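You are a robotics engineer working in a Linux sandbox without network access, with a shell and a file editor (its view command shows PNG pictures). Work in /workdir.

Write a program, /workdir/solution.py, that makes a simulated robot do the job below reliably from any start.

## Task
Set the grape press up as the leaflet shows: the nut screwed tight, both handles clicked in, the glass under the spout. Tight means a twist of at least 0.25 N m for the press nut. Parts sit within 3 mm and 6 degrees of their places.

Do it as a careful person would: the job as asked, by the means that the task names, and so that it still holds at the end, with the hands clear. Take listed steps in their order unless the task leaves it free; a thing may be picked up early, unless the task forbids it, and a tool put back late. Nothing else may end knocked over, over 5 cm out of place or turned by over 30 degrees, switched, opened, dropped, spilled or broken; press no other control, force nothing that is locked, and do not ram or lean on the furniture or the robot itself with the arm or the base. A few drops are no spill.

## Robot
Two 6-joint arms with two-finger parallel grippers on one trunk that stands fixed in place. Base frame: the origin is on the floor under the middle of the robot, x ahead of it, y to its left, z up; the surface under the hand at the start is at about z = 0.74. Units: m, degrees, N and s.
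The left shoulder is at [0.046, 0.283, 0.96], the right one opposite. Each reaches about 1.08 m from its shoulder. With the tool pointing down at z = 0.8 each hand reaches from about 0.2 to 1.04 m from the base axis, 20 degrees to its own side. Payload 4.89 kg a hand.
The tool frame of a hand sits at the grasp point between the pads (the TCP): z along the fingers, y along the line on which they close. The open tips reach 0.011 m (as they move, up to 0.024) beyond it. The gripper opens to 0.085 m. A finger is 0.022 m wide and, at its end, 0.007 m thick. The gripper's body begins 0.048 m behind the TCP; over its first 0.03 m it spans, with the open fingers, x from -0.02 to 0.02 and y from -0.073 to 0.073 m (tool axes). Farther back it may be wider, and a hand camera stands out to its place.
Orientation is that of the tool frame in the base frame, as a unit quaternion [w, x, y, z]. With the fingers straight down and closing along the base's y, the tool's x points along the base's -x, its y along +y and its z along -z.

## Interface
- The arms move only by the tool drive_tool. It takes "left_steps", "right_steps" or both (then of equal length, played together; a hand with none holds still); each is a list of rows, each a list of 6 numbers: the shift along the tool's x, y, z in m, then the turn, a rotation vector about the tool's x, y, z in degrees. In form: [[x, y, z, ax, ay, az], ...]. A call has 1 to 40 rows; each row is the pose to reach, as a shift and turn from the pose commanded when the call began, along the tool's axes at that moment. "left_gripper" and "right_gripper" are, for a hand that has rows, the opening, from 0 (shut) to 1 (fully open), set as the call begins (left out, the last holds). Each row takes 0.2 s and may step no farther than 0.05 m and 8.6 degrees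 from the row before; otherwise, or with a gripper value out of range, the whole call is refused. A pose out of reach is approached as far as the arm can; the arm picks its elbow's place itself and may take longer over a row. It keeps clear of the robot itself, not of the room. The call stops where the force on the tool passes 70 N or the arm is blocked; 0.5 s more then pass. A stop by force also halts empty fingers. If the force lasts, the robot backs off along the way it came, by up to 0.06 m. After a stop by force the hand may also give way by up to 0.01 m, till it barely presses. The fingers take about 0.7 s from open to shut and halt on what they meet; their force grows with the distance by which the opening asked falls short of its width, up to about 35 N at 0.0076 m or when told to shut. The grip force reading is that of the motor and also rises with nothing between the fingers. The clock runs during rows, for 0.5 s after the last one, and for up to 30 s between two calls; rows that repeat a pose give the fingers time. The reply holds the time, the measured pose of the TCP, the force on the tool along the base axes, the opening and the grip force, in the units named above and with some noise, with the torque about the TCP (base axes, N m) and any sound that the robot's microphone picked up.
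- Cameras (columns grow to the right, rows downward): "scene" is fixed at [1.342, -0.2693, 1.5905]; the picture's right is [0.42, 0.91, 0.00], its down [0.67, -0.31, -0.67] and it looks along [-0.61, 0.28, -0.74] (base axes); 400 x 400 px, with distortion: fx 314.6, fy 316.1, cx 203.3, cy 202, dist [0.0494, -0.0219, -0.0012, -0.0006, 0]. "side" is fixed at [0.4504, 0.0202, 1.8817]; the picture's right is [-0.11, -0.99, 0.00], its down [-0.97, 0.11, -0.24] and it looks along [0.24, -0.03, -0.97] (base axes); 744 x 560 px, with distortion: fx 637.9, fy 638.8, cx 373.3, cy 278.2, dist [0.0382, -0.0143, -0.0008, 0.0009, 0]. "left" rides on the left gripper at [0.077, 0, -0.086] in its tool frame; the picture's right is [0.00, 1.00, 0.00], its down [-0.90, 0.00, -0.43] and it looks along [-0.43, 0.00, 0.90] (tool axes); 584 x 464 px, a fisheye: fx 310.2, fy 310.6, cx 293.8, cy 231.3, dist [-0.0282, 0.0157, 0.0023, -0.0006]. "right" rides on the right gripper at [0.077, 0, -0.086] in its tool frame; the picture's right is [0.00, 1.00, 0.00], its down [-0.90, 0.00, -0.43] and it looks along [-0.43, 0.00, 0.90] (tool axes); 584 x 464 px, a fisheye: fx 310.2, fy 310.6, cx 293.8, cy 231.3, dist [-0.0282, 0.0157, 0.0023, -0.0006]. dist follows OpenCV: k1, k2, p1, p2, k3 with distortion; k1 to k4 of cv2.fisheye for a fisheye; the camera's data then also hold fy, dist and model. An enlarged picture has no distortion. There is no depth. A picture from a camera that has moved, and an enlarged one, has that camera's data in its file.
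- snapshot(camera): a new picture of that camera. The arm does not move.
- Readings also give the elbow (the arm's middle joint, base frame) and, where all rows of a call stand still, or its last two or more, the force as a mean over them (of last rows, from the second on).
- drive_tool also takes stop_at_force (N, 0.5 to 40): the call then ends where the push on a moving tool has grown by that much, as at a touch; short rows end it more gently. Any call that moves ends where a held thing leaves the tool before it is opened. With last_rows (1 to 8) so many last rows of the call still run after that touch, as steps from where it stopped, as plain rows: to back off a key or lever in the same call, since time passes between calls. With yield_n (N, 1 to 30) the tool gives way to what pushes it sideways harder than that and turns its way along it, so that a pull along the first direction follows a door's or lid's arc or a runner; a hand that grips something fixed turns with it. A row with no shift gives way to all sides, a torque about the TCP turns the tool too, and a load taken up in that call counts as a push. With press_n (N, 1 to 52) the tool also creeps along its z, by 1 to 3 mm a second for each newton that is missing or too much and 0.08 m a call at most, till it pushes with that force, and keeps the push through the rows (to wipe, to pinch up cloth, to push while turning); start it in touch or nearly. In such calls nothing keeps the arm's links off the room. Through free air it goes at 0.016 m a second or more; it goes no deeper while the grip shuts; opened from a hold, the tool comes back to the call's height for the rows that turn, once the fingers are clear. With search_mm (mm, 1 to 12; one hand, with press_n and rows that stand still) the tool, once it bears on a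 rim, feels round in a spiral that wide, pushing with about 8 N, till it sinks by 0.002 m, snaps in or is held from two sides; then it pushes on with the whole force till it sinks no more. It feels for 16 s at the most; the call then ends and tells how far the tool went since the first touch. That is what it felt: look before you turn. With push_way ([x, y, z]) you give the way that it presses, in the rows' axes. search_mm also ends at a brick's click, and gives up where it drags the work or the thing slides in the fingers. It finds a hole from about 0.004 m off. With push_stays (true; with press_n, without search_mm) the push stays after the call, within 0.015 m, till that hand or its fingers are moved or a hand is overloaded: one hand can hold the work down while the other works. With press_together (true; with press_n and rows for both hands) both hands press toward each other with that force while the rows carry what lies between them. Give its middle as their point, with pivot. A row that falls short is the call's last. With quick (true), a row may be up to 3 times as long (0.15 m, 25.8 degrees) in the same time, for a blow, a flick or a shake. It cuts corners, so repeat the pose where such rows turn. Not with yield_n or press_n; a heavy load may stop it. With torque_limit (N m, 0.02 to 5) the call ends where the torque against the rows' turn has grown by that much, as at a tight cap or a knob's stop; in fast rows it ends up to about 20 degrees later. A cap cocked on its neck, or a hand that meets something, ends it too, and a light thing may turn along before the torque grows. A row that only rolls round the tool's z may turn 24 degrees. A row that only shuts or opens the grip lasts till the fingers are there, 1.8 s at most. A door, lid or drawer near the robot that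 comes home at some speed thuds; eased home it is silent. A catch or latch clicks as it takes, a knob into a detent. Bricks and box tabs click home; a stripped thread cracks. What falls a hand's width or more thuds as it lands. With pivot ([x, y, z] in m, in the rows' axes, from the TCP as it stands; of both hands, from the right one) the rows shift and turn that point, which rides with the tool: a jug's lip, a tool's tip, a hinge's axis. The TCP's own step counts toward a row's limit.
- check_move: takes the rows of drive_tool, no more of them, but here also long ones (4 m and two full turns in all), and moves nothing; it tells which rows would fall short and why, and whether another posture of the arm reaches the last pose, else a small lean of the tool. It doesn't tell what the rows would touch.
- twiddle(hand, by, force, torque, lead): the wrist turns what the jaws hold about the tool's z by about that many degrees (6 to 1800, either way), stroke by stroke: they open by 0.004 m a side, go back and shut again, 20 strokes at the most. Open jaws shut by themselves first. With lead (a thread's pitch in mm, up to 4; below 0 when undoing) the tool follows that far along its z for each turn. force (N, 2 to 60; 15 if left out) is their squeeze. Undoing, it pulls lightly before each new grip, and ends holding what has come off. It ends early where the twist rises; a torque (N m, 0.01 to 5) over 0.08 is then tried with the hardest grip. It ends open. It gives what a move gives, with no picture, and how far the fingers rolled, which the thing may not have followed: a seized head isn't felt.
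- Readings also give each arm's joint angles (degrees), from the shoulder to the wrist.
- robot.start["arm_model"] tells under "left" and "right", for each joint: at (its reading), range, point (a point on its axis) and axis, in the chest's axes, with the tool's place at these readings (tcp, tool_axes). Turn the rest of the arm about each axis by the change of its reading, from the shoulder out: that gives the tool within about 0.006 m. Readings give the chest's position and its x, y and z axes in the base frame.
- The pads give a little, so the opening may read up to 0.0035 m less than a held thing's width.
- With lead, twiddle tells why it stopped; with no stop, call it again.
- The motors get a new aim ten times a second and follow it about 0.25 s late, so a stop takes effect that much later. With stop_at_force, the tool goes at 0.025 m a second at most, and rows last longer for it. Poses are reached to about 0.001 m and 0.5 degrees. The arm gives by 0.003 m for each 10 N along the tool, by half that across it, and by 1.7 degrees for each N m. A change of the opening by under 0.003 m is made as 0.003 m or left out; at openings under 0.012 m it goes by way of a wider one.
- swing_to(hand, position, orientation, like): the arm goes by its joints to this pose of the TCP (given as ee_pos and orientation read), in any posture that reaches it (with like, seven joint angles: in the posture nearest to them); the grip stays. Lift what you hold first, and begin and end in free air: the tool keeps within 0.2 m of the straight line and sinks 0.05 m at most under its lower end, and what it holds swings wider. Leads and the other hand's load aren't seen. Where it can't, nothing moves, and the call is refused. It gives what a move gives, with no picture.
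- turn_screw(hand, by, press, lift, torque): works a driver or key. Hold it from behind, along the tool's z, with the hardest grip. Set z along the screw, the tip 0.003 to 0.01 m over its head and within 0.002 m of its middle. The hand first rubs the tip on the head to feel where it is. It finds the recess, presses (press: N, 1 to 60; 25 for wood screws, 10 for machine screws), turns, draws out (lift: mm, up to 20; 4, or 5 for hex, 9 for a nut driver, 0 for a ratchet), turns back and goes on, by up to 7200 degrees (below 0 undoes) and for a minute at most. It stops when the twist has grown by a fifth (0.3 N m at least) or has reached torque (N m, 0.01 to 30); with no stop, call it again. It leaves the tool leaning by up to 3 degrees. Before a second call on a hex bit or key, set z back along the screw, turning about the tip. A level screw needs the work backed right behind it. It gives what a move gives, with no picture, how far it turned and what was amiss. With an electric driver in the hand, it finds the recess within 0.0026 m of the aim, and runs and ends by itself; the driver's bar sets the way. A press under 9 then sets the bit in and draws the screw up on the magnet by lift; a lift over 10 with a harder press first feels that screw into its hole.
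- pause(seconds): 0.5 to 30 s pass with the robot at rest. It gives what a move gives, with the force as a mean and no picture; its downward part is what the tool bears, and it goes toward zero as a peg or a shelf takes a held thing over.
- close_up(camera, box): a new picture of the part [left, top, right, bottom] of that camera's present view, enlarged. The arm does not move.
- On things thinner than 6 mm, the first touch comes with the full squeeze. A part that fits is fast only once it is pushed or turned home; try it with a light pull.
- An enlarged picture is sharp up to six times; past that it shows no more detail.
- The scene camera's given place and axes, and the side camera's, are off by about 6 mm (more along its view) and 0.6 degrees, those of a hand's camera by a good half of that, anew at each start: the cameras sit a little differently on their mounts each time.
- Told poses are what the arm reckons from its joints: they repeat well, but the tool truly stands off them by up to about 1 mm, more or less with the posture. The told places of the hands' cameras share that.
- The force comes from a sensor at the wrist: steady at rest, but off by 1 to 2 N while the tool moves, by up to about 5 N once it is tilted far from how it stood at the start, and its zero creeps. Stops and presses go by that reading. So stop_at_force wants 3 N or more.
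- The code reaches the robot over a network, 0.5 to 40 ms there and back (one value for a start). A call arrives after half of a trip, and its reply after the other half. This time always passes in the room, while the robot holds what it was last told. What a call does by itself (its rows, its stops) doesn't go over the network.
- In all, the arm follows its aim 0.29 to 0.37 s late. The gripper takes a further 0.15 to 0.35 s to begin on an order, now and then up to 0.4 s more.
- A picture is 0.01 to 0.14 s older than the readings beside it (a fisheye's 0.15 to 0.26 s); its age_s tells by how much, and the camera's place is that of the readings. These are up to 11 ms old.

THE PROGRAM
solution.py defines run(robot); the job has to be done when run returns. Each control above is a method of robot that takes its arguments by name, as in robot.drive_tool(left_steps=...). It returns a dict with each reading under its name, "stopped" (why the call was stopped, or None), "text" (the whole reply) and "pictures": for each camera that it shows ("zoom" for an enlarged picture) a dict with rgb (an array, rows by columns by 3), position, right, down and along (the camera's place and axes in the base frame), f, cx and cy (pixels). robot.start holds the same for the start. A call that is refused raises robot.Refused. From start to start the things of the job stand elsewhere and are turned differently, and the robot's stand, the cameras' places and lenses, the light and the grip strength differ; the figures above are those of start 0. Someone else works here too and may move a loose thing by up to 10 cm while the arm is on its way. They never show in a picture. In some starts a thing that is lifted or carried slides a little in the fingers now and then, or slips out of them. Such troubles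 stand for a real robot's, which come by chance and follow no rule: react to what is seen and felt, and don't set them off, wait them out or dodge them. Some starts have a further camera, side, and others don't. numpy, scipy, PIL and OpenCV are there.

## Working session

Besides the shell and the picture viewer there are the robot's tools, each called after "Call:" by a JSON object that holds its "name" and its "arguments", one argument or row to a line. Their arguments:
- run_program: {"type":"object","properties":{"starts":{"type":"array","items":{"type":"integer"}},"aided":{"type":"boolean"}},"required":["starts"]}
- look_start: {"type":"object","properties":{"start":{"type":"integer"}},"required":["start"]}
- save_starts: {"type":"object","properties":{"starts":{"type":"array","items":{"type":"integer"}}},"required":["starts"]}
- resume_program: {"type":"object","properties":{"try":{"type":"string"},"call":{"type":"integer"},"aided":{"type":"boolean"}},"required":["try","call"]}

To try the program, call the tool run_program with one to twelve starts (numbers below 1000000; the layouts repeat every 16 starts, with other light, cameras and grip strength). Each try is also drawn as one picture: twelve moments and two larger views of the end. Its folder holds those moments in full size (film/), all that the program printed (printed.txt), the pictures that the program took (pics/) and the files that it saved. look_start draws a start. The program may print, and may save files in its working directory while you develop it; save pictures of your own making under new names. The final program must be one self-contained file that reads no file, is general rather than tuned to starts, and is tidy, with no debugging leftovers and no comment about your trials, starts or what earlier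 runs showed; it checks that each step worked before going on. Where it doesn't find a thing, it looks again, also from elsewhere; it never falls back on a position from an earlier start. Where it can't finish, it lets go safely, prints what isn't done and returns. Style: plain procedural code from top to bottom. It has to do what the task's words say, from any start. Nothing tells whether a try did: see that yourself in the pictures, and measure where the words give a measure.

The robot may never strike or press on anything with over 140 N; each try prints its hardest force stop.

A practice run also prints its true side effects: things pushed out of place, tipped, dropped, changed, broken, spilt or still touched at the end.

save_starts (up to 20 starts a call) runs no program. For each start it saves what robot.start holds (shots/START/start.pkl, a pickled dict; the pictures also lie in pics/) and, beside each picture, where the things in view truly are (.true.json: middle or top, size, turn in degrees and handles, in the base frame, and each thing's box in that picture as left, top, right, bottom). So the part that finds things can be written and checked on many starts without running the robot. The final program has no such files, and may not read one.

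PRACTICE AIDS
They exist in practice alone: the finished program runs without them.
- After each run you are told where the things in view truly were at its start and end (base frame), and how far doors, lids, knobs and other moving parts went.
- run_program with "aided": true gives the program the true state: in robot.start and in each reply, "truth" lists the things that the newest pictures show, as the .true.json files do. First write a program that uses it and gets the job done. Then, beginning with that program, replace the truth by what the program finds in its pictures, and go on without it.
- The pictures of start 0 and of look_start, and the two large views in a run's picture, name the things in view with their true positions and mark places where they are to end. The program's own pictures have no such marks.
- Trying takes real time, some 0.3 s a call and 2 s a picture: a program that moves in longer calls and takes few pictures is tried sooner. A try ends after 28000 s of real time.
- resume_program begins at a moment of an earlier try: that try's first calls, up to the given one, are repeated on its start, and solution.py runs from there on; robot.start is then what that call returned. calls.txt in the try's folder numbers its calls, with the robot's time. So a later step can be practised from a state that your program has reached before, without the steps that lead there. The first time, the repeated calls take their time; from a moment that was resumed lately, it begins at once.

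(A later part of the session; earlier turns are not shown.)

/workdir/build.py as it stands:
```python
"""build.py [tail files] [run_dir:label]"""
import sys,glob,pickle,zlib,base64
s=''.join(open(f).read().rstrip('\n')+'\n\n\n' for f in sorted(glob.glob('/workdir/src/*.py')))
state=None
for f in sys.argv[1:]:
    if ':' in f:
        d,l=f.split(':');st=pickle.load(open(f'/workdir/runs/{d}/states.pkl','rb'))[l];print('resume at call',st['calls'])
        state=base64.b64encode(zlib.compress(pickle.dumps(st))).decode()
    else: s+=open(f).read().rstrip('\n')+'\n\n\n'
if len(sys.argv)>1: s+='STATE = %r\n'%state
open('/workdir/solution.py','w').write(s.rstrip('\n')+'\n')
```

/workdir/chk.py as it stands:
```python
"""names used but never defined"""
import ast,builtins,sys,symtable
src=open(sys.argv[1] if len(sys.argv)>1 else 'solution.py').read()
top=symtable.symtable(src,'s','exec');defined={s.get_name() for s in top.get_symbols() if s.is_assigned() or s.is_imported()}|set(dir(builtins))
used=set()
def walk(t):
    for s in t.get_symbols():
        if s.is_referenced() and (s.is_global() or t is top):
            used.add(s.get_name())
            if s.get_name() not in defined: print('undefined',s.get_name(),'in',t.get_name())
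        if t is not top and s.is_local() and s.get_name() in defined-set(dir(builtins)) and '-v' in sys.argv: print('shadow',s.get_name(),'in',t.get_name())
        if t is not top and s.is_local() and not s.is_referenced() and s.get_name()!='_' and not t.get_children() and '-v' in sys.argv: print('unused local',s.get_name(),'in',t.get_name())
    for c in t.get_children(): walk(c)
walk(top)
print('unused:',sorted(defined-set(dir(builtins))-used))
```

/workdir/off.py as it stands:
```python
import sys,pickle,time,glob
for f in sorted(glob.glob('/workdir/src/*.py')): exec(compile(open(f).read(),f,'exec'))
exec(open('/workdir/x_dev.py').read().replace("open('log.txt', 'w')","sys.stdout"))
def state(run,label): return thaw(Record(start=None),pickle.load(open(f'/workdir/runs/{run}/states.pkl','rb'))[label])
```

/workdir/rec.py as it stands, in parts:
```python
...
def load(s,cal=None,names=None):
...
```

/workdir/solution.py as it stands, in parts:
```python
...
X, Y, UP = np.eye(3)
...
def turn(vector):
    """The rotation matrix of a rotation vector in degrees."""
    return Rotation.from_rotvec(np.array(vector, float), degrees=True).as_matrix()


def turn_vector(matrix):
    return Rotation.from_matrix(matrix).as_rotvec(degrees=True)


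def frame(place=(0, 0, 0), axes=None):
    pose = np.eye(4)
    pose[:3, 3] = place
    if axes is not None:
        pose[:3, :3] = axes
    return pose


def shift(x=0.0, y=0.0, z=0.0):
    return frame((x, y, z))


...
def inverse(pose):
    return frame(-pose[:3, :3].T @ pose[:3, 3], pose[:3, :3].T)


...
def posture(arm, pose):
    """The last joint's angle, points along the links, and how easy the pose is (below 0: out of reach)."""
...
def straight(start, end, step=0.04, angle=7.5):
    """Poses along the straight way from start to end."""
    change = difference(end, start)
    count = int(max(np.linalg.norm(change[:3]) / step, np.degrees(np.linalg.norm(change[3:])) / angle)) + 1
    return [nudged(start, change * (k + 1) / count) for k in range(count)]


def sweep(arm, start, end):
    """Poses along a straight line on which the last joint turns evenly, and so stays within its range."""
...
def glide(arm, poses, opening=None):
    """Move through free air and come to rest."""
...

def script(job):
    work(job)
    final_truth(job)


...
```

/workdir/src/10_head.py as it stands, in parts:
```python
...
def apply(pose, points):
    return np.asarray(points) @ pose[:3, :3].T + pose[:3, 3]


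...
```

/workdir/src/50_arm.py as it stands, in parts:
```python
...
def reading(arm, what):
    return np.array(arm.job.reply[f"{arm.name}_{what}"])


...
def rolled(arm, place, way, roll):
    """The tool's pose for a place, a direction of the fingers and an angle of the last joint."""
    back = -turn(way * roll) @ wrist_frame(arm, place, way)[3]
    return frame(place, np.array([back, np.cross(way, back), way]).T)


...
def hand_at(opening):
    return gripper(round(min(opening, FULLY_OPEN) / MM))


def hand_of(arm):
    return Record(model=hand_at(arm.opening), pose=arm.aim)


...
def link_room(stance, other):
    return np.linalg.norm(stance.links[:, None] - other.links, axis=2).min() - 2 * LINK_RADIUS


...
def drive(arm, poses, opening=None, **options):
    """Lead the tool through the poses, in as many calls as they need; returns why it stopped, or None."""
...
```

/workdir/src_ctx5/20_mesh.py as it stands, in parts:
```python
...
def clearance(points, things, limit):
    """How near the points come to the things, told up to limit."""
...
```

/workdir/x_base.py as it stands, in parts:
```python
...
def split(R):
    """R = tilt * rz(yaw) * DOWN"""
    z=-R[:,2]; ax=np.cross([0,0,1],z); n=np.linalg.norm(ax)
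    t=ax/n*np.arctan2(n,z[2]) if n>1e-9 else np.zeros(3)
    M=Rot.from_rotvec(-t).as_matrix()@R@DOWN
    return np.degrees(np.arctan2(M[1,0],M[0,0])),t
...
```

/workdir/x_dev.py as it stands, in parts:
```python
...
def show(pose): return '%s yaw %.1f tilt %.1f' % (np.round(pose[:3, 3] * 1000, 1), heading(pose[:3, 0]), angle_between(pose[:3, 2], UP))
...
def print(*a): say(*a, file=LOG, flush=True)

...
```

View /workdir/v/a.png

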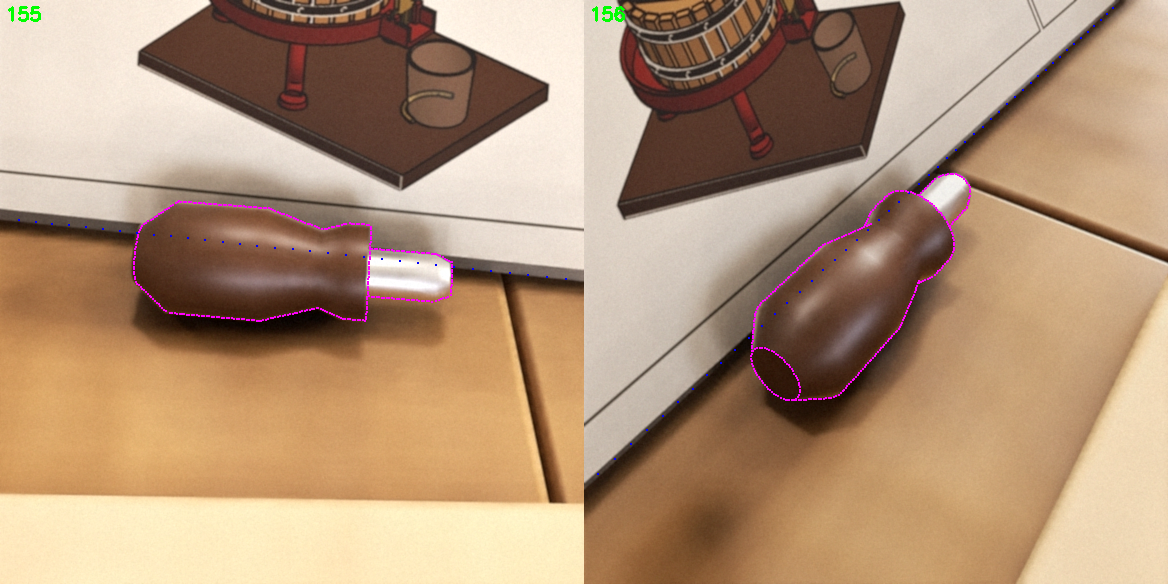

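```bash
cd /workdir
cat > x_s5.py <<'EOF'
def row_to(a, b):
    s = inverse(a) @ b
    return np.r_[s[:3, 3], turn_vector(s[:3, :3])].round(5).tolist()
def script(job):
    L, R = job.arms
    job.things = job.things[:1]
    mid = np.array([0.58, 0.0, 1.12])
    for opening in (0.02,):
      for angle in (60, 90, 120, 150, 180):
        wl = turn((-angle / 2, 0, 0)) @ -UP; wr = turn((angle / 2, 0, 0)) @ -UP
        yaw = turn((0, 0, 0)); tilt = turn((0, -35 if angle < 170 else 0, 0))
        if angle > 130: yaw = turn((0, 0, 35))
        wl, wr = yaw @ tilt @ wl, yaw @ tilt @ wr
        n = yaw @ tilt @ X
        def tool(w, roll, back):
            x = turn(w * roll) @ -n
            return frame(mid - back * w, np.array([x, np.cross(w, x), w]).T)
        for rl, rr in ((0, 0), (90, 0), (-90, 0), (90, -90), (90, 90), (-90, 90)):
            pl, pr = tool(wl, rl, 0), tool(wr, rr, 0.2)
            if min(posture(L, pl).ease, posture(R, pr).ease, posture(R, tool(wr, rr, 0)).ease) < 0: print(angle, rl, rr, 'no reach'); continue
            try:
                glide(R, straight(R.aim, R.aim @ shift(z=-0.01)), opening)
                glide(R, sweep(R, R.aim, pr), opening + 0.012); glide(L, sweep(L, L.aim, pl), opening)
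                r = job.robot.real.check_move(right_steps=[row_to(R.aim, tool(wr, rr, b)) for b in (0.1, -0.03)])
                print(angle, rl, rr, 'cam dirs', (pl[:3, 0] @ wr).round(2), (pr[:3, 0] @ wl).round(2), r['text'][:600])
                glide(L, straight(L.aim, tool(wl, rl, 0.15)))
            except RuntimeError as e: print(angle, rl, rr, e)
EOF
python build.py x_dev.py x_s5.py; sed -i 's/^def script(job):/def script(job):\n    job.seats = []/' solution.py; python chk.py
```

```text
unused: ['ALL_KINDS', 'run', 'work']
```

Call:
{"name": "run_program", "arguments": {
  "starts": [0],
  "aided": true
}}

```text
start 0: the program ran to its end; ended at 126 s after 68 calls; force stops 0; side effects: none; picture: runs/021_start0/film.png
truly, at the start (base frame, m): grape press middle [0.666, -0.011, 0.853], turned 177.0 degrees; half round board middle [0.611, 0.258, 0.759], turned 96.0 degrees; half round board middle [0.622, -0.211, 0.764], turned -40.0 degrees; notched block middle [0.823, 0.386, 0.761], turned 0.0 degrees; notched block middle [0.761, -0.249, 0.761], turned 66.0 degrees; notched block middle [0.819, 0.333, 0.761], turned -172.0 degrees; notched block middle [0.908, -0.163, 0.761], turned 131.0 degrees; thrust plate middle [0.635, 0.381, 0.761], turned -88.0 degrees; brass grate middle [0.78, -0.352, 0.771], turned -90.0 degrees; tasting glass middle [0.618, -0.375, 0.773], turned -168.0 degrees; press nut middle [0.857, -0.39, 0.764], turned -173.0 degrees; press handle middle [0.919, 0.285, 0.761], turned 116.0 degrees; press handle middle [0.88, 0.233, 0.761], turned 163.0 degrees; pale press parts board middle [0.785, 0.278, 0.754], turned -89.0 degrees; dark press parts board middle [0.78, -0.282, 0.752], turned -90.0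 degrees
truly, at the end (base frame, m): grape press middle [0.666, -0.011, 0.853], turned 177.0 degrees; half round board middle [0.611, 0.258, 0.759], turned 96.0 degrees; half round board middle [0.622, -0.211, 0.764], turned -40.0 degrees; notched block middle [0.823, 0.386, 0.761], turned 0.0 degrees; notched block middle [0.761, -0.249, 0.761], turned 66.0 degrees; notched block middle [0.819, 0.333, 0.761], turned -172.0 degrees; notched block middle [0.908, -0.163, 0.761], turned 131.0 degrees; thrust plate middle [0.635, 0.381, 0.761], turned -88.0 degrees; brass grate middle [0.78, -0.352, 0.771], turned -90.0 degrees; tasting glass middle [0.618, -0.375, 0.773], turned -168.0 degrees; press nut middle [0.857, -0.39, 0.764], turned -173.0 degrees; press handle middle [0.919, 0.285, 0.761], turned 116.0 degrees; press handle middle [0.88, 0.233, 0.761], turned 163.0 degrees
open 0
```

```bash
cd /workdir && cat runs/021_start0/log.txt | cut -c1-420 | head -70
```

```text
60 0 0 cam dirs -0.0 -0.0 every row is in reach
60 90 0 cam dirs 0.87 -0.0 every row is in reach
60 -90 0 cam dirs -0.87 -0.0 every row is in reach
60 90 -90 cam dirs 0.87 0.87 every row is in reach
60 90 90 cam dirs 0.87 -0.87 every row is in reach
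60 -90 90 cam dirs -0.87 -0.87 every row is in reach
90 0 0 cam dirs -0.0 -0.0 every row is in reach
90 90 0 cam dirs 1.0 -0.0 every row is in reach
90 -90 0 cam dirs -1.0 -0.0 every row is in reach
90 90 -90 cam dirs 1.0 1.0 every row is in reach
90 90 90 cam dirs 1.0 -1.0 every row is in reach
90 -90 90 cam dirs -1.0 -1.0 every row is in reach
120 0 0 no reach
120 90 0 no reach
120 -90 0 no reach
120 90 -90 no reach
120 90 90 no reach
120 -90 90 no reach
150 0 0 no reach
150 90 0 no reach
150 -90 0 no reach
150 90 -90 no reach
150 90 90 no reach
150 -90 90 no reach
180 0 0 no reach
180 90 0 no reach
180 -90 0 no reach
180 90 -90 no reach
180 90 90 no reach
180 -90 90 no reach
```

```bash
cd /workdir && cat > t4.py <<'EOF'
from off import *
start=pickle.load(open('shots/13/start.pkl','rb'))
def chain(start,name,q):
    m=start['arm_model'][name];T=np.eye(4);pts=[]
    for a,p,ax,at in zip(q,m['point'],m['axis'],m['at']):
        pts.append(apply(T,p));T=T@frame(p)@frame(axes=turn(np.array(ax)*(a-at)))@frame(-np.array(p))
    pts.append(apply(T,m['tcp']));return np.array(pts)+start['chest position']
for lab in ('setback5','setback6','setback7'):
    job=state('020_start29',lab)
    for a in job.arms:
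        q=reading(a,'joint angles');print(a.name,show(a.aim),a.aim[:3,2].round(2),q,reading(a,'elbow'))
        print(chain(start,a.name,q).round(3).tolist());print(posture(a,a.aim).links[[0,1,2,3]].round(3).tolist(),posture(a,a.aim).roll)
    print('link room',link_room(*[posture(a,a.aim) for a in job.arms]))
    L,R=job.arms
    print('hands',clearance(apply(L.aim,hand_at(L.opening).skin),[hand_of(R)],0.2), 'L links-R hand',clearance(posture(L,L.aim).links,[hand_of(R)],0.3),clearance(posture(R,R.aim).links,[hand_of(L)],0.3))
print(start['arm_model']['left'])
EOF
python t4.py; ls runs/020_start29/film
```

```text
left [561.2 425.4 954.5] yaw -71.7 tilt 133.0 [-0.52 -0.51 -0.68] [-23.8  27.    0.   85.2  67.1  74.8  68.4] [0.239  0.492  1.3391]
[[0.06, 0.42, 0.96], [0.116, 0.294, 0.96], [0.116, 0.294, 0.96], [0.239, 0.492, 1.339], [0.571, 0.638, 1.191], [0.623, 0.522, 1.191], [0.635, 0.499, 1.052], [0.561, 0.425, 0.955]]
[[0.236, 0.498, 1.339], [0.568, 0.644, 1.19], [0.622, 0.521, 1.19], [0.687, 0.55, 1.12]] -68.55723443692126
right [ 505.9  370.5 1001.2] yaw -60.4 tilt 133.8 [ 0.7   0.19 -0.69] [ 59.9  50.9   0.   56.8 144.2 120.5 -76. ] [ 0.219  -0.1309  1.2281]
[[0.06, -0.42, 0.96], [-0.059, -0.351, 0.96], [-0.059, -0.351, 0.96], [0.219, -0.131, 1.228], [0.407, 0.192, 1.109], [0.297, 0.256, 1.109], [0.407, 0.344, 1.099], [0.505, 0.371, 1.001]]
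[[0.225, -0.135, 1.228], [0.413, 0.188, 1.109], [0.297, 0.255, 1.109], [0.337, 0.325, 1.169]] -75.93549924547429
link room 0.11826435300852725
hands 0.02807565778768451 L links-R hand 0.18682042220938375 0.21965645300919545
left [776.3 311.9 992.7] yaw 101.4 tilt 179.6 [ 0.01  0.   -1.  ] [ -2.   32.4   0.   70.1 102.9  90.1 -80.5] [0.2879 0.4209 1.3189]
[[0.06, 0.42, 0.96], [0.065, 0.282, 0.96], [0.065, 0.282, 0.96], [0.288, 0.421, 1.319], [0.67, 0.434, 1.234], [0.675, 0.307, 1.234], [0.775, 0.311, 1.135], [0.776, 0.311, 0.993]]
[[0.287, 0.428, 1.319], [0.67, 0.442, 1.234], [0.675, 0.308, 1.234], [0.775, 0.311, 1.235]] 80.61651168394405
right [ 505.9  370.5 1001.2] yaw -60.4 tilt 133.8 [ 0.7   0.19 -0.69] [ 59.8  50.9   0.   56.7 144.2 120.5 -76. ] [ 0.22   -0.1309  1.2278]
[[0.06, -0.42, 0.96], [-0.059, -0.351, 0.96], [-0.059, -0.351, 0.96], [0.22, -0.131, 1.228], [0.408, 0.192, 1.11], [0.298, 0.255, 1.11], [0.408, 0.344, 1.1], [0.507, 0.37, 1.002]]
[[0.225, -0.135, 1.228], [0.413, 0.188, 1.109], [0.297, 0.255, 1.109], [0.337, 0.325, 1.169]] -75.93549924547429
link room 0.0421033271264398
hands 0.1904867296434087 L links-R hand 0.15407621018353929 0.3
left [776.3 311.9 992.7] yaw 101.4 tilt 179.6 [ 0.01  0.   -1.  ] [ -2.   32.4   0.   70.1 102.9  90.1 -80.5] [0.2879 0.4209 1.3189]
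[[0.06, 0.42, 0.96], [0.065, 0.282, 0.96], [0.065, 0.282, 0.96], [0.288, 0.421, 1.319], [0.67, 0.434, 1.234], [0.675, 0.307, 1.234], [0.775, 0.311, 1.135], [0.776, 0.311, 0.993]]
[[0.287, 0.428, 1.319], [0.67, 0.442, 1.234], [0.675, 0.308, 1.234], [0.775, 0.311, 1.235]] 80.61651168394405
right [ 506.4  370.6 1001. ] yaw -60.4 tilt 133.8 [ 0.7   0.19 -0.69] [ 59.9  50.9   0.   56.7 144.2 120.5 -76. ] [ 0.22   -0.1309  1.2278]
[[0.06, -0.42, 0.96], [-0.059, -0.351, 0.96], [-0.059, -0.351, 0.96], [0.219, -0.131, 1.228], [0.407, 0.192, 1.11], [0.297, 0.256, 1.11], [0.407, 0.344, 1.1], [0.506, 0.371, 1.002]]
[[0.226, -0.135, 1.228], [0.413, 0.188, 1.109], [0.297, 0.256, 1.109], [0.338, 0.325, 1.169]] -75.9615824206178
link room 0.04212045422033184
hands 0.18193295758495423 L links-R hand 0.1540043667423791 0.3
{'at': [-7.63, 6.81, 0.0, 93.36, 100.31, 89.98, -7.58], 'range': [[-170.0, 170.0], [-95.0, 112.0], [0.0, 0.0], [2.0, 164.0], [-66.0, 273.0], [-170.0, 170.0], [-175.0, 175.0]], 'point': [[0.06, 0.42, 0.0], [0.0783, 0.2832, 0.0], [0.0783, 0.2832, 0.0], [0.1109, 0.4198, 0.422], [0.4933, 0.471, 0.3527], [0.5102, 0.3451, 0.3527], [0.6095, 0.3584, 0.253]], 'axis': [[0.0, 0.0, -1.0], [-0.1328, 0.9911, 0.0], [0.0, 0.0, 0.0], [-0.1328, 0.9911, 0.0], [0.1328, -0.9911, 0.0], [0.9911, 0.1327, 0.0023], [-0.0023, 0.0, 1.0]], 'slides': [False, False, False, False, False, False, False], 'tcp': [0.6099, 0.3584, 0.1109], 'tool_axes': [[-1.0, -0.0009, -0.0023], [-0.0009, 1.0, -0.0001], [0.0023, 0.0, -1.0]]}
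00_0s.png
01_27s.png
02_51s.png
03_78s.png
04_108s.png
05_179s.png
06_214s.png
07_274s.png
08_340s.png
09_424s.png
10_532s.png
11_632s.png
```

View /workdir/runs/020_start29/film.png

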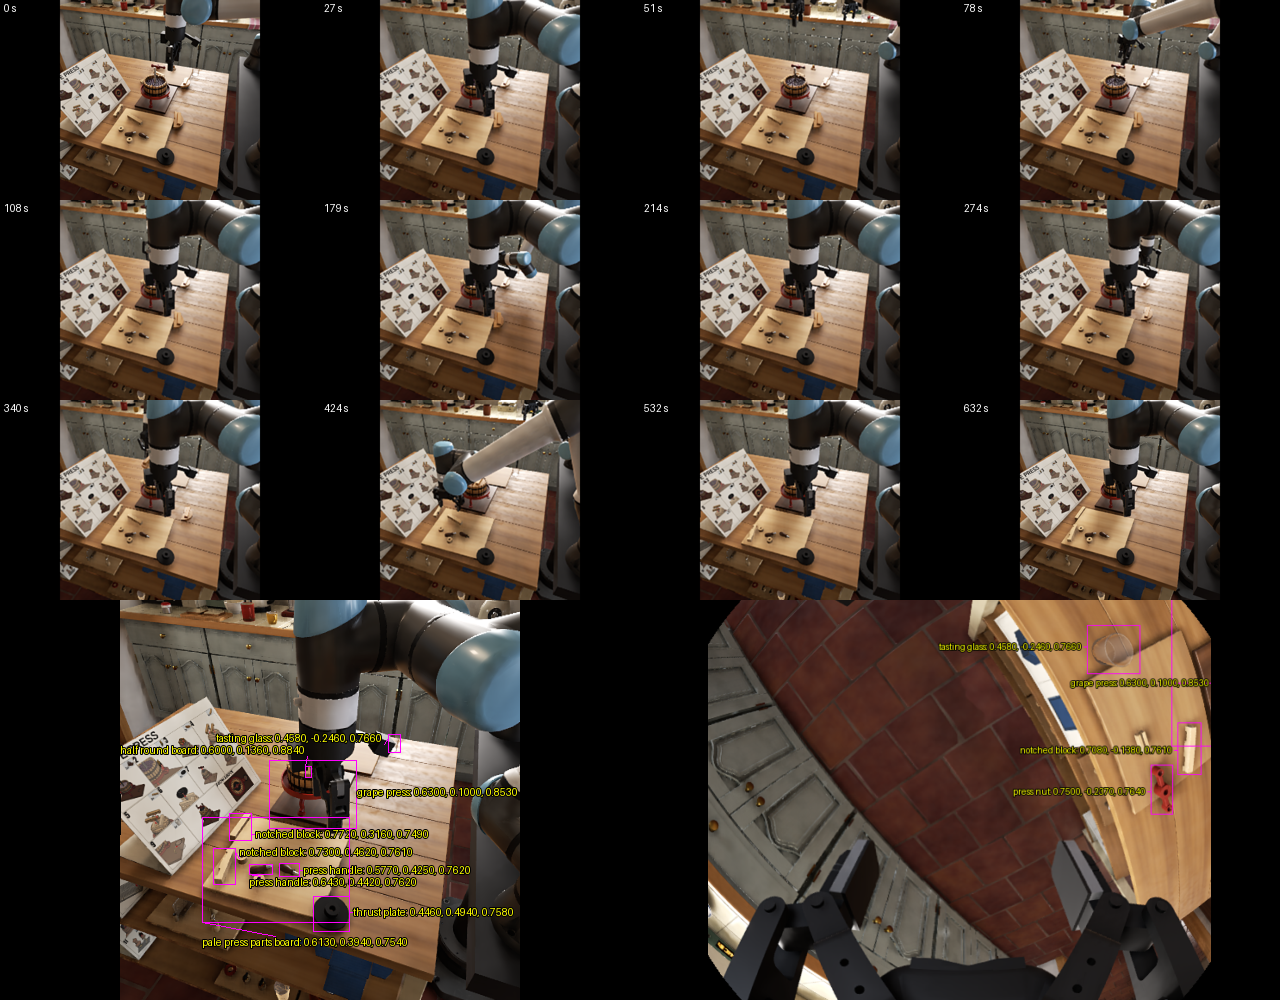

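```bash
cd /workdir && cat > x_s5.py <<'EOF'
def script(job):
    L, R = job.arms
    job.things = job.things[:1]; job.seats = []
    mid = np.array([0.58, 0.0, 1.08]); opening = 0.02
    for angle, yw, tl in ((60, 0, -20), (90, 0, -20), (110, 0, -40), (180, 45, 0)):
        yaw = turn((0, 0, yw)); tilt = turn((0, tl, 0))
        wl = yaw @ tilt @ turn((-angle / 2, 0, 0)) @ -UP; wr = yaw @ tilt @ turn((angle / 2, 0, 0)) @ -UP
        n = yaw @ tilt @ X
        def tool(w, roll, back, side=0):
            x = turn(w * roll) @ -n
            return frame(mid - back * w + side * n, np.array([x, np.cross(w, x), w]).T)
        for rl, rr, side in ((0, 0, 0), (0, 0, 0.04), (0, 0, 0.06), (-90, 0, 0), (-90, 90, 0), (-90, 90, 0.05), (0, 90, 0.04)):
            pl, pr = tool(wl, rl, 0), tool(wr, rr, 0.15, side)
            if min(posture(L, pl).ease, posture(R, pr).ease, posture(R, tool(wr, rr, 0, side)).ease) < -0.3: print(angle, rl, rr, 'no reach', posture(L, pl).ease, posture(R, pr).ease); continue
            try:
                glide(R, sweep(R, R.aim, pr), opening + 0.012); glide(L, sweep(L, L.aim, pl), opening)
                goal = tool(wr, rr, -0.01, side)
                stop = drive(R, straight(R.aim, goal, 0.005), stop_at_force=4)
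                gap = clearance(apply(R.aim, hand_at(R.opening).skin), [hand_of(L)], 0.2)
                print('RES', angle, rl, rr, side, 'back', round(-(inverse(tool(wr, rr, 0, side)) @ R.aim)[2, 3] * 1000, 1), 'gap', round(gap * 1000, 1), 'links', round(link_room(posture(L, L.aim), posture(R, R.aim)), 3), stop)
                glide(R, straight(R.aim, pr))
                glide(L, straight(L.aim, tool(wl, rl, 0.12)))
            except RuntimeError as e: print(angle, rl, rr, e)
EOF
python build.py x_dev.py x_s5.py
```

```text
(no output)
```

Call:
{"name": "run_program", "arguments": {
  "starts": [0],
  "aided": true
}}

```text
start 0: the program ran to its end; ended at 280 s after 105 calls; force stops 0; side effects: none; picture: runs/022_start0/film.png
truly, at the start (base frame, m): grape press middle [0.666, -0.011, 0.853], turned 177.0 degrees; half round board middle [0.611, 0.258, 0.759], turned 96.0 degrees; half round board middle [0.622, -0.211, 0.764], turned -40.0 degrees; notched block middle [0.823, 0.386, 0.761], turned 0.0 degrees; notched block middle [0.761, -0.249, 0.761], turned 66.0 degrees; notched block middle [0.819, 0.333, 0.761], turned -172.0 degrees; notched block middle [0.908, -0.163, 0.761], turned 131.0 degrees; thrust plate middle [0.635, 0.381, 0.761], turned -88.0 degrees; brass grate middle [0.78, -0.352, 0.771], turned -90.0 degrees; tasting glass middle [0.618, -0.375, 0.773], turned -168.0 degrees; press nut middle [0.857, -0.39, 0.764], turned -173.0 degrees; press handle middle [0.919, 0.285, 0.761], turned 116.0 degrees; press handle middle [0.88, 0.233, 0.761], turned 163.0 degrees; pale press parts board middle [0.785, 0.278, 0.754], turned -89.0 degrees; dark press parts board middle [0.78, -0.282, 0.752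], turned -90.0 degrees
truly, at the end (base frame, m): grape press middle [0.666, -0.011, 0.853], turned 177.0 degrees; half round board middle [0.611, 0.258, 0.759], turned 96.0 degrees; half round board middle [0.622, -0.211, 0.764], turned -40.0 degrees; notched block middle [0.823, 0.386, 0.761], turned 0.0 degrees; notched block middle [0.761, -0.249, 0.761], turned 66.0 degrees; notched block middle [0.819, 0.333, 0.761], turned -172.0 degrees; notched block middle [0.908, -0.163, 0.761], turned 131.0 degrees; thrust plate middle [0.635, 0.381, 0.761], turned -88.0 degrees; brass grate middle [0.78, -0.352, 0.771], turned -90.0 degrees; tasting glass middle [0.618, -0.375, 0.773], turned -168.0 degrees; press nut middle [0.857, -0.39, 0.764], turned -173.0 degrees; press handle middle [0.919, 0.285, 0.761], turned 116.0 degrees; press handle middle [0.88, 0.233, 0.761], turned 163.0 degrees
open 0
```

```bash
cd /workdir && cat runs/022_start0/log.txt | cut -c1-220 | sed 's/hand out of reach, approached as far as the arm can//' | head -70
```

```text
RES 60 0 0 0 back 106.2 gap -3.0 links 0.122 stopped in row 11 (right hand): the force on the tool changed by as much as was asked (hand on the other arm); the commanded pose now lies on the row's line, as far along as t
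RES 60 0 0 0.04 back -9.9 gap -1.8 links 0.052 None
RES 60 0 0 0.06 back -9.9 gap -5.8 links 0.057 None
RES 60 -90 0 0 back 113.7 gap -12.5 links 0.128 stopped in row 9 (right hand): the force on the tool changed by as much as was asked (hand on the other arm); the commanded pose now lies on the row's line, as far along as
RES 60 -90 90 0 back 43.8 gap -5.6 links 0.079 stopped in row 24 (right hand): the force on the tool changed by as much as was asked (hand on the other arm); the commanded pose now lies on the row's line, as far along as
RES 60 -90 90 0.05 back 27.2 gap -4.1 links 0.072 stopped in row 27 (right hand): the force on the tool changed by as much as was asked (hand on the other arm); the commanded pose now lies on the row's line, as far along
RES 60 0 90 0.04 back 72.1 gap -3.1 links 0.102 stopped in row 18 (right hand): the force on the tool changed by as much as was asked (hand on the other arm); the commanded pose now lies on the row's line, as far along a
RES 90 0 0 0 back 59.8 gap -5.9 links 0.172 stopped in row 20 (right hand): the force on the tool changed by as much as was asked (hand on the other arm); the commanded pose now lies on the row's line, as far along as th
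RES 90 0 0 0.04 back -9.9 gap 0.8 links 0.124 None
RES 90 0 0 0.06 back -10.0 gap 21.0 links 0.128 None
RES 90 -90 0 0 back 32.5 gap -1.1 links 0.15 stopped in row 27 (right hand): the force on the tool changed by as much as was asked (hand on the other arm); the commanded pose now lies on the row's line, as far along as t
RES 90 -90 90 0 back 32.5 gap -2.0 links 0.152 stopped in row 26 (right hand): the force on the tool changed by as much as was asked (hand on the other arm); the commanded pose now lies on the row's line, as far along as
RES 90 -90 90 0.05 back 23.4 gap -2.0 links 0.149 stopped in row 28 (right hand): the force on the tool changed by as much as was asked (hand on the other arm); the commanded pose now lies on the row's line, as far along
RES 90 0 90 0.04 back 25.0 gap -0.4 links 0.148 stopped in row 28 (right hand): the force on the tool changed by as much as was asked (hand on the other arm); the commanded pose now lies on the row's line, as far along a
RES 110 0 0 0 back 41.2 gap -4.9 links 0.203 stopped in row 24 (right hand): the force on the tool changed by as much as was asked (hand on the other arm); the commanded pose now lies on the row's line, as far along as t
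RES 110 0 0 0.04 back -10.1 gap 1.1 links 0.163 None
RES 110 0 0 0.06 back -10.1 gap 21.0 links 0.166 None
RES 110 -90 0 0 back 37.6 gap -1.4 links 0.2 stopped in row 25 (right hand): the force on the tool changed by as much as was asked; the commanded pose now lies on the row's line, as far along as the tool got
RES 110 -90 90 0 back 32.7 gap -2.8 links 0.195 stopped in row 26 (right hand): the force on the tool changed by as much as was asked (hand on the other arm); the commanded pose now lies on the row's line, as far along a
RES 110 -90 90 0.05 back 25.6 gap -1.7 links 0.194 stopped in row 28 (right hand): the force on the tool changed by as much as was asked (hand on the other arm); the commanded pose now lies on the row's line, as far alon
RES 110 0 90 0.04 back 26.4 gap 0.0 links 0.193 stopped in row 28 (right hand): the force on the tool changed by as much as was asked; the commanded pose now lies on the row's line, as far along as the tool got
180 0 0 no reach 1 -0.3931339522883234
180 0 0 no reach 1 -0.9335161589631806
180 0 0 no reach 1 -1.20761698004447
180 -90 0 no reach -0.5 -0.3931339522883234
180 -90 90 no reach -0.5 -0.3931339522883234
180 -90 90 no reach -0.5 -1.0702560813655042
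180 0 90 no reach 1 -0.9335161589631806
```

```bash
cd /workdir; grep -B42 "doesn't go in" runs/020_start26/log.txt | cut -c1-150; echo; grep -B8 -A8 "has moved" runs/020_start29/log.txt | cut -c1-150;  grep -B6 -A10 "slipped out" runs/020_start27/log.txt | cut -c1-200
```

```text
hold -2.03 2.5 0.012 [[-1.0, 0.0, 0.0, 0.03], [0.0, 1.0, 0.0, 0.0], [0.0, 0.0, -1.0, 0.024]]
   (pic 81 call 207 t=451) 
before taking [-0.1 -0.1 0.1 0.0 -0.1 -0.0] 0.91
grip 0.018 -0.2 40.8 [ 0.1 -0.1 -0.2]
   (pic 82 call 212 t=465) TRUE held off (tool axes) [ 0.4 -0.4  2.2] tilt 4 (thought 0)
in hand [0.1 -0.1 0.2 -0.0 0.2 -0.4] 0.82 
   (pic 83 call 213 t=465) TRUE held off (tool axes) [ 0.3 -0.3  2.1] tilt 4 (thought 0)
press [0.0 -0.3 0.2 0.0 0.0 -0.0] [0.72]
   (pic 84 call 215 t=469) TRUE held off (tool axes) [-0.2 -0.3  1.9] tilt 4 (thought 0)
in hand [0.0 -0.0 0.1 0.0 0.1 0.7] 0.83 
   (pic 85 call 216 t=469) TRUE held off (tool axes) [-0.2 -0.2  1.8] tilt 4 (thought 0)
press [0.1 0.1 -0.2 -0.0 0.0 -0.0] [0.75]
touch 4.9 [-0.1 -0.1  1.4]
touch 4.8 [ 0.2 -0.1  0.7]
touch 5.2 [0.1 0.1 0. ]
touch 5.3 [0.2 0.1 0.1]
touch 4.7 [0.1 0.3 1. ]
touch 6.2 [ 0.1 -0.4  0.4]
touch 8.5 [0.1 0.2 0. ]
touch 6.3 [0.2 0.1 0.3]
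touch 8.4 [0.3 0.2 0.2]
touch 6.1 [0.  0.4 0.8]
touch 4.5 [0.2 0.5 0.1]
   (pic 86 call 241 t=511) TRUE held off (tool axes) [0.1 0.2 1.9] tilt 5 (thought 1)
in hand [-0.0 -0.0 -0.0 -0.0 -0.1 -0.8] 0.81 
   (pic 87 call 242 t=511) TRUE held off (tool axes) [0.1 0.3 1.9] tilt 5 (thought 1)
press [-0.0 0.0 0.1 -0.0 0.0 0.0] [0.73]
   (pic 88 call 244 t=515) TRUE held off (tool axes) [0.3 0.5 2.3] tilt 5 (thought 1)
in hand [0.0 0.1 0.0 0.0 0.0 0.7] 0.82 
   (pic 89 call 245 t=515) TRUE held off (tool axes) [0.3 0.4 2.3] tilt 5 (thought 1)
press [0.1 0.1 0.0 -0.0 -0.0 0.1] [0.68]
touch 4.8 [0.4 0.2 0.5]
touch 4.6 [ 0.3 -0.3  1.3]
touch 4.5 [0.1 0.  1.2]
touch 4.7 [ 0.   0.  -0.1]
touch 4.9 [0.2 0.3 0.1]
touch 5.8 [ 0.5 -0.6  0.6]
touch 4.4 [0.  0.5 0.5]
touch 4.4 [ 0.4 -0.3  0.9]
touch 4.6 [-0.1  0.2  0.6]
touch 6.1 [ 0.4 -0.3  0.7]
touch 4.5 [0.3 0.3 0.3]
Setback: the notched block doesn't go in

== STATE open11 call 108 t 238.1 real 225 cpu 50
   (pic 45 call 111 t=246) 
   (pic 46 call 113 t=250) 
refit half round board [477.7 273.  753.9] yaw 103.5 tilt 14.3 0.78 [0.7  0.89]
holds left 80 24
hold -1.51 1.85 0.012 [[0.966, -0.0, 0.259, -0.025], [-0.0, -1.0, 0.0, 0.027], [0.259, -0.0, -0.966, 0.041]]
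   (pic 47 call 115 t=254) 
before taking [-0.0 0.0 -0.0 0.0 0.0 -0.0] 0.05
Setback: the half round board has moved
== STATE setback2 call 115 t 254.2 real 234 cpu 52
   (pic 48 call 117 t=258) 
   (pic 49 call 119 t=260) 
   (pic 50 call 121 t=262) 
   (pic 51 call 123 t=264) 
found half round board [443.6 198.3 740.1] yaw 90.4 tilt 0.5 0.82
   (pic 52 call 126 t=274) 
   (pic 53 call 128 t=278) 
holds left 140 24
hold -1.48 1.85 0.012 [[-0.966, 0.0, 0.259, -0.025], [0.0, 1.0, 0.0, 0.027], [-0.259, 0.0, -0.966, 0.041]]
   (pic 47 call 116 t=263) 
before taking [0.1 -0.1 -0.0 0.1 0.1 -0.2] 0.88
grip 0.018 0.1 29.5 [-0.1 -0.1  1.2]
   [119 drive_tool: stopped in row 5 (left hand): the held thing left the tool | []]
Setback: the half round board has slipped out of the fingers
== STATE setback2 call 119 t 270.2 real 259 cpu 58
   (pic 48 call 121 t=272) 
   (pic 49 call 123 t=274) 
   (pic 50 call 125 t=276) 
   (pic 51 call 127 t=278) 
found half round board [657.3 260.1 751.8] yaw -29.6 tilt 0.2 0.71
   (pic 52 call 129 t=285) 
   (pic 53 call 131 t=289) 
refit half round board [657.5 260.7 753.5] yaw -29.7 tilt 1.2 0.71 [0.69 0.72]
holds left 140 24
```

```bash
cd /workdir && cat > t5.py <<'EOF'
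from off import *
import json
job=state('020_start28','open3x')
for s in range(16):
    T={}
    for f in glob.glob(f'shots/{s}/pics/*.true.json'):
        for t in json.load(open(f))['things']: T[t['name']]=t
    p=T['grape press'];o=np.array(p['centre'])-0.035*np.array([np.cos(np.radians(p['yaw'])),np.sin(np.radians(p['yaw'])),0])
    st=pickle.load(open(f'shots/{s}/start.pkl','rb'))
    f=pickle.load(open(f'found{s}.pkl','rb')) if 0 else None
    def ease(x,y,z): return round(max(posture(a,rolled(a,np.array([x,y,z]),-UP,0)).ease for a in job.arms),2)
    print(s,o[:2].round(3),p['yaw'],st['chest position'],'nut',ease(o[0],o[1],0.74+0.265),'handle',min(ease(o[0]+0.048*np.cos(a),o[1]+0.048*np.sin(a),0.74+0.32) for a in np.arange(0,6.3,.3)),min(ease(o[0]+0.048*np.cos(a),o[1]+0.048*np.sin(a),0.74+0.29) for a in np.arange(0,6.3,.3)))
EOF
python t5.py; grep -h 'found leaflet' runs/019_start*/log.txt runs/020_start*/log.txt | awk 'NR%2==0'; grep -h -A3 'FINAL tasting' runs/019_start*/log.txt | grep tasting; grep -h slid runs/019_start*/log.txt | grep -v slipped
```

```text
0 [ 0.701 -0.013] 177.0 [0.0, 0.0, 0.9599] nut 1 handle 0.54 0.75
1 [ 0.692 -0.057] -178.0 [-0.0, 0.0, 0.9602] nut 1 handle 0.95 1
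2 [0.612 0.053] -1.0 [0.0, -0.0001, 0.9601] nut 1 handle 1 1
3 [0.63  0.135] -90.0 [0.0, -0.0001, 0.96] nut 1 handle 1 1
4 [0.78  0.035] -90.0 [0.0001, -0.0001, 0.9599] nut 0.73 handle -0.38 -0.18
5 [ 0.764 -0.02 ] -90.0 [-0.0001, 0.0002, 0.96] nut 0.83 handle -0.26 -0.06
6 [0.73  0.135] -90.0 [-0.0, -0.0001, 0.9601] nut 1 handle 0.97 1
7 [ 0.722 -0.032] -177.0 [0.0001, -0.0, 0.96] nut 1 handle 0.37 0.58
8 [0.636 0.064] -9.0 [0.0002, 0.0001, 0.9601] nut 1 handle 1 1
9 [ 0.68  -0.015] -90.0 [0.0002, -0.0, 0.9599] nut 1 handle 0.8 1
10 [ 0.727 -0.068] -176.0 [0.0001, 0.0001, 0.9599] nut 1 handle 0.57 0.78
11 [0.547 0.044] -2.0 [-0.0, -0.0001, 0.9601] nut 1 handle 1 1
12 [ 0.703 -0.121] 0.0 [-0.0, -0.0, 0.9599] nut 1 handle 1 1
13 [0.63  0.135] -90.0 [-0.0, 0.0, 0.9601] nut 1 handle 1 1
14 [ 0.68  -0.015] -90.0 [-0.0, -0.0001, 0.96] nut 1 handle 0.8 1
15 [ 0.63  -0.015] -90.0 [0.0003, 0.0, 0.96] nut 1 handle 1 1
found leaflet [('[980.9 211.1 740. ] yaw -4.5 tilt 0.1', 0.8)]
found leaflet [('[916.7 324.6 740.1] yaw 1.1 tilt 0.1', 0.44)]
found leaflet [('[888.8 397.2 739.4] yaw -0.2 tilt 0.0', 0.45)]
found leaflet [('[819.  296.1 740.4] yaw -1.0 tilt 0.1', 0.73)]
found leaflet [('[972.6  99.  739.1] yaw 1.8 tilt 0.0', 0.48)]
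found leaflet [('[927.  123.3 740.1] yaw -1.3 tilt 0.1', 0.83)]
found leaflet [('[927.7 293.8 739.9] yaw -3.6 tilt 0.1', 0.43)]
found leaflet [('[980.3 149.5 739.8] yaw -8.7 tilt 0.1', 0.86)]
found leaflet [930.7 230.1 739. ] yaw -4.2 tilt 0.2 0.48
found leaflet [862.5 -28.4 739.5] yaw -0.2 tilt 0.1 0.48
found leaflet [932.2 137.7 739.5] yaw -2.1 tilt 0.1 0.69
found leaflet [834.7 248.1 740.5] yaw 7.6 tilt 0.1 0.75
found leaflet [928.7  62.9 738.7] yaw -8.6 tilt 0.2 0.45
found leaflet [841.  469.4 739.7] yaw -3.3 tilt 0.1 0.51
FINAL tasting glass      [132.1  -0.9  39.7] yaw 35 tilt 0
FINAL tasting glass      [ 50.5 334.4  38.4] yaw 82 tilt 0
FINAL tasting glass      [ -78.2 -364.8   38.2] yaw -155 tilt 0
FINAL tasting glass      [442.3 -97.4  38.1] yaw 18 tilt 0
FINAL tasting glass      [133.4   0.1  40. ] yaw 169 tilt 0
FINAL tasting glass      [134.9   0.3  40.8] yaw -56 tilt 0
FINAL tasting glass      [ 395.6 -127.    38.6] yaw 127 tilt 0
FINAL tasting glass      [106.3 420.8  37.4] yaw 155 tilt 0
slid [132.6  -0.1  14.7] yaw -0.3 tilt 0.2 [ 0.2  0.6 -0.2]
slid [133.    0.3  13.7] yaw -179.8 tilt 0.1 [-0.4 -0.8  1. ]
slid [133.1  -0.4  13.1] yaw -179.9 tilt 0.1 [-0.5 -0.4 -0.2]
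```

```bash
cd /workdir && cat > sl.py <<'EOF'
import glob,re,sys
for f in sorted(glob.glob('runs/*/log.txt')):
    if len(sys.argv)>1 and f.split('/')[1][:3]<sys.argv[1]: continue
    L=open(f).read().split('\n');ct={int(l.split()[0]):float(l.split()[1]) for l in open(f.replace('log.txt','calls.txt')) if l[:1].isdigit()}
    for i,l in enumerate(L):
        if 'left the tool' in l and l.startswith('   ['):
            j=max(k for k in range(i) if L[k].startswith('grip ') or k==0)
            mid=[x[:7] for x in L[j+1:i] if not x.startswith('   (pic')]
            g=[x for x in L[:j] if x.startswith('   (pic')]
            gc=int(re.search(r'call (\d+)',g[-1]).group(1)) if g else 0
            c=int(l.split()[0][1:]);nxt=[x for x in L[i+1:i+40] if x.startswith(('found','Setback','refit'))][:2]
            print(f[5:-8],'calls after look',c-gc,'dt',round(ct.get(c,0)-ct.get(gc+2,0),1),re.search(r'row \d+',l).group(0),'thud' in l,mid,[n[:75].replace('Setback: the ','').replace(' has slipped out of the fingers','') for n in nxt])
EOF
python sl.py
```

```text
014_start0 calls after look 5 dt 6.7 row 9 True [] []
016_start2 calls after look 13 dt 19.2 row 2 True ['in hand', 'press [', 'in hand', 'press [', '   [439', 'touch 1'] ['found handle [ 551.4 -159.5  760.3] yaw 75.8 tilt 90.7 0.8']
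016_start2 calls after look 18 dt 56.6 row 4 True ['in hand', 'press [', 'in hand', 'press [', '   [777', 'touch 1', '   [778', 'search ', '   [779', 'touch 1', '   [780', 'search ', 'push 12', 'push 22'] []
016_start3 calls after look 5 dt 6.0 row 7 True [] ['found notched block [ 718.1 -272.8  762.1] yaw 148.2 tilt 87.5 0.84']
019_start18 calls after look 4 dt 4.6 row 9 True [] ['notched block', 'found notched block [761.4 294.4 760.9] yaw 80.8 tilt 178.9 0.71']
019_start18 calls after look 4 dt 5.3 row 11 True [] ['thrust plate', 'found thrust plate [559.2 314.  752.1] yaw 2.1 tilt 0.2 0.7']
019_start18 calls after look 3 dt 1.8 row 8 False [] ['thrust plate', 'found thrust plate [558.5 313.4 751.4] yaw 0.4 tilt 0.1 0.67']
019_start18 calls after look 4 dt 4.6 row 9 True [] ['nut', 'found nut [ 748.  -213.3  750.9] yaw 12.0 tilt 1.7 0.59']
019_start22 calls after look 4 dt 4.3 row 6 True [] ['notched block', 'found notched block [806.1 447.3 761. ] yaw 159.8 tilt 91.0 0.72']
020_start27 calls after look 3 dt 1.4 row 5 False [] ['half round board', 'found half round board [657.3 260.1 751.8] yaw -29.6 tilt 0.2 0.71']
```

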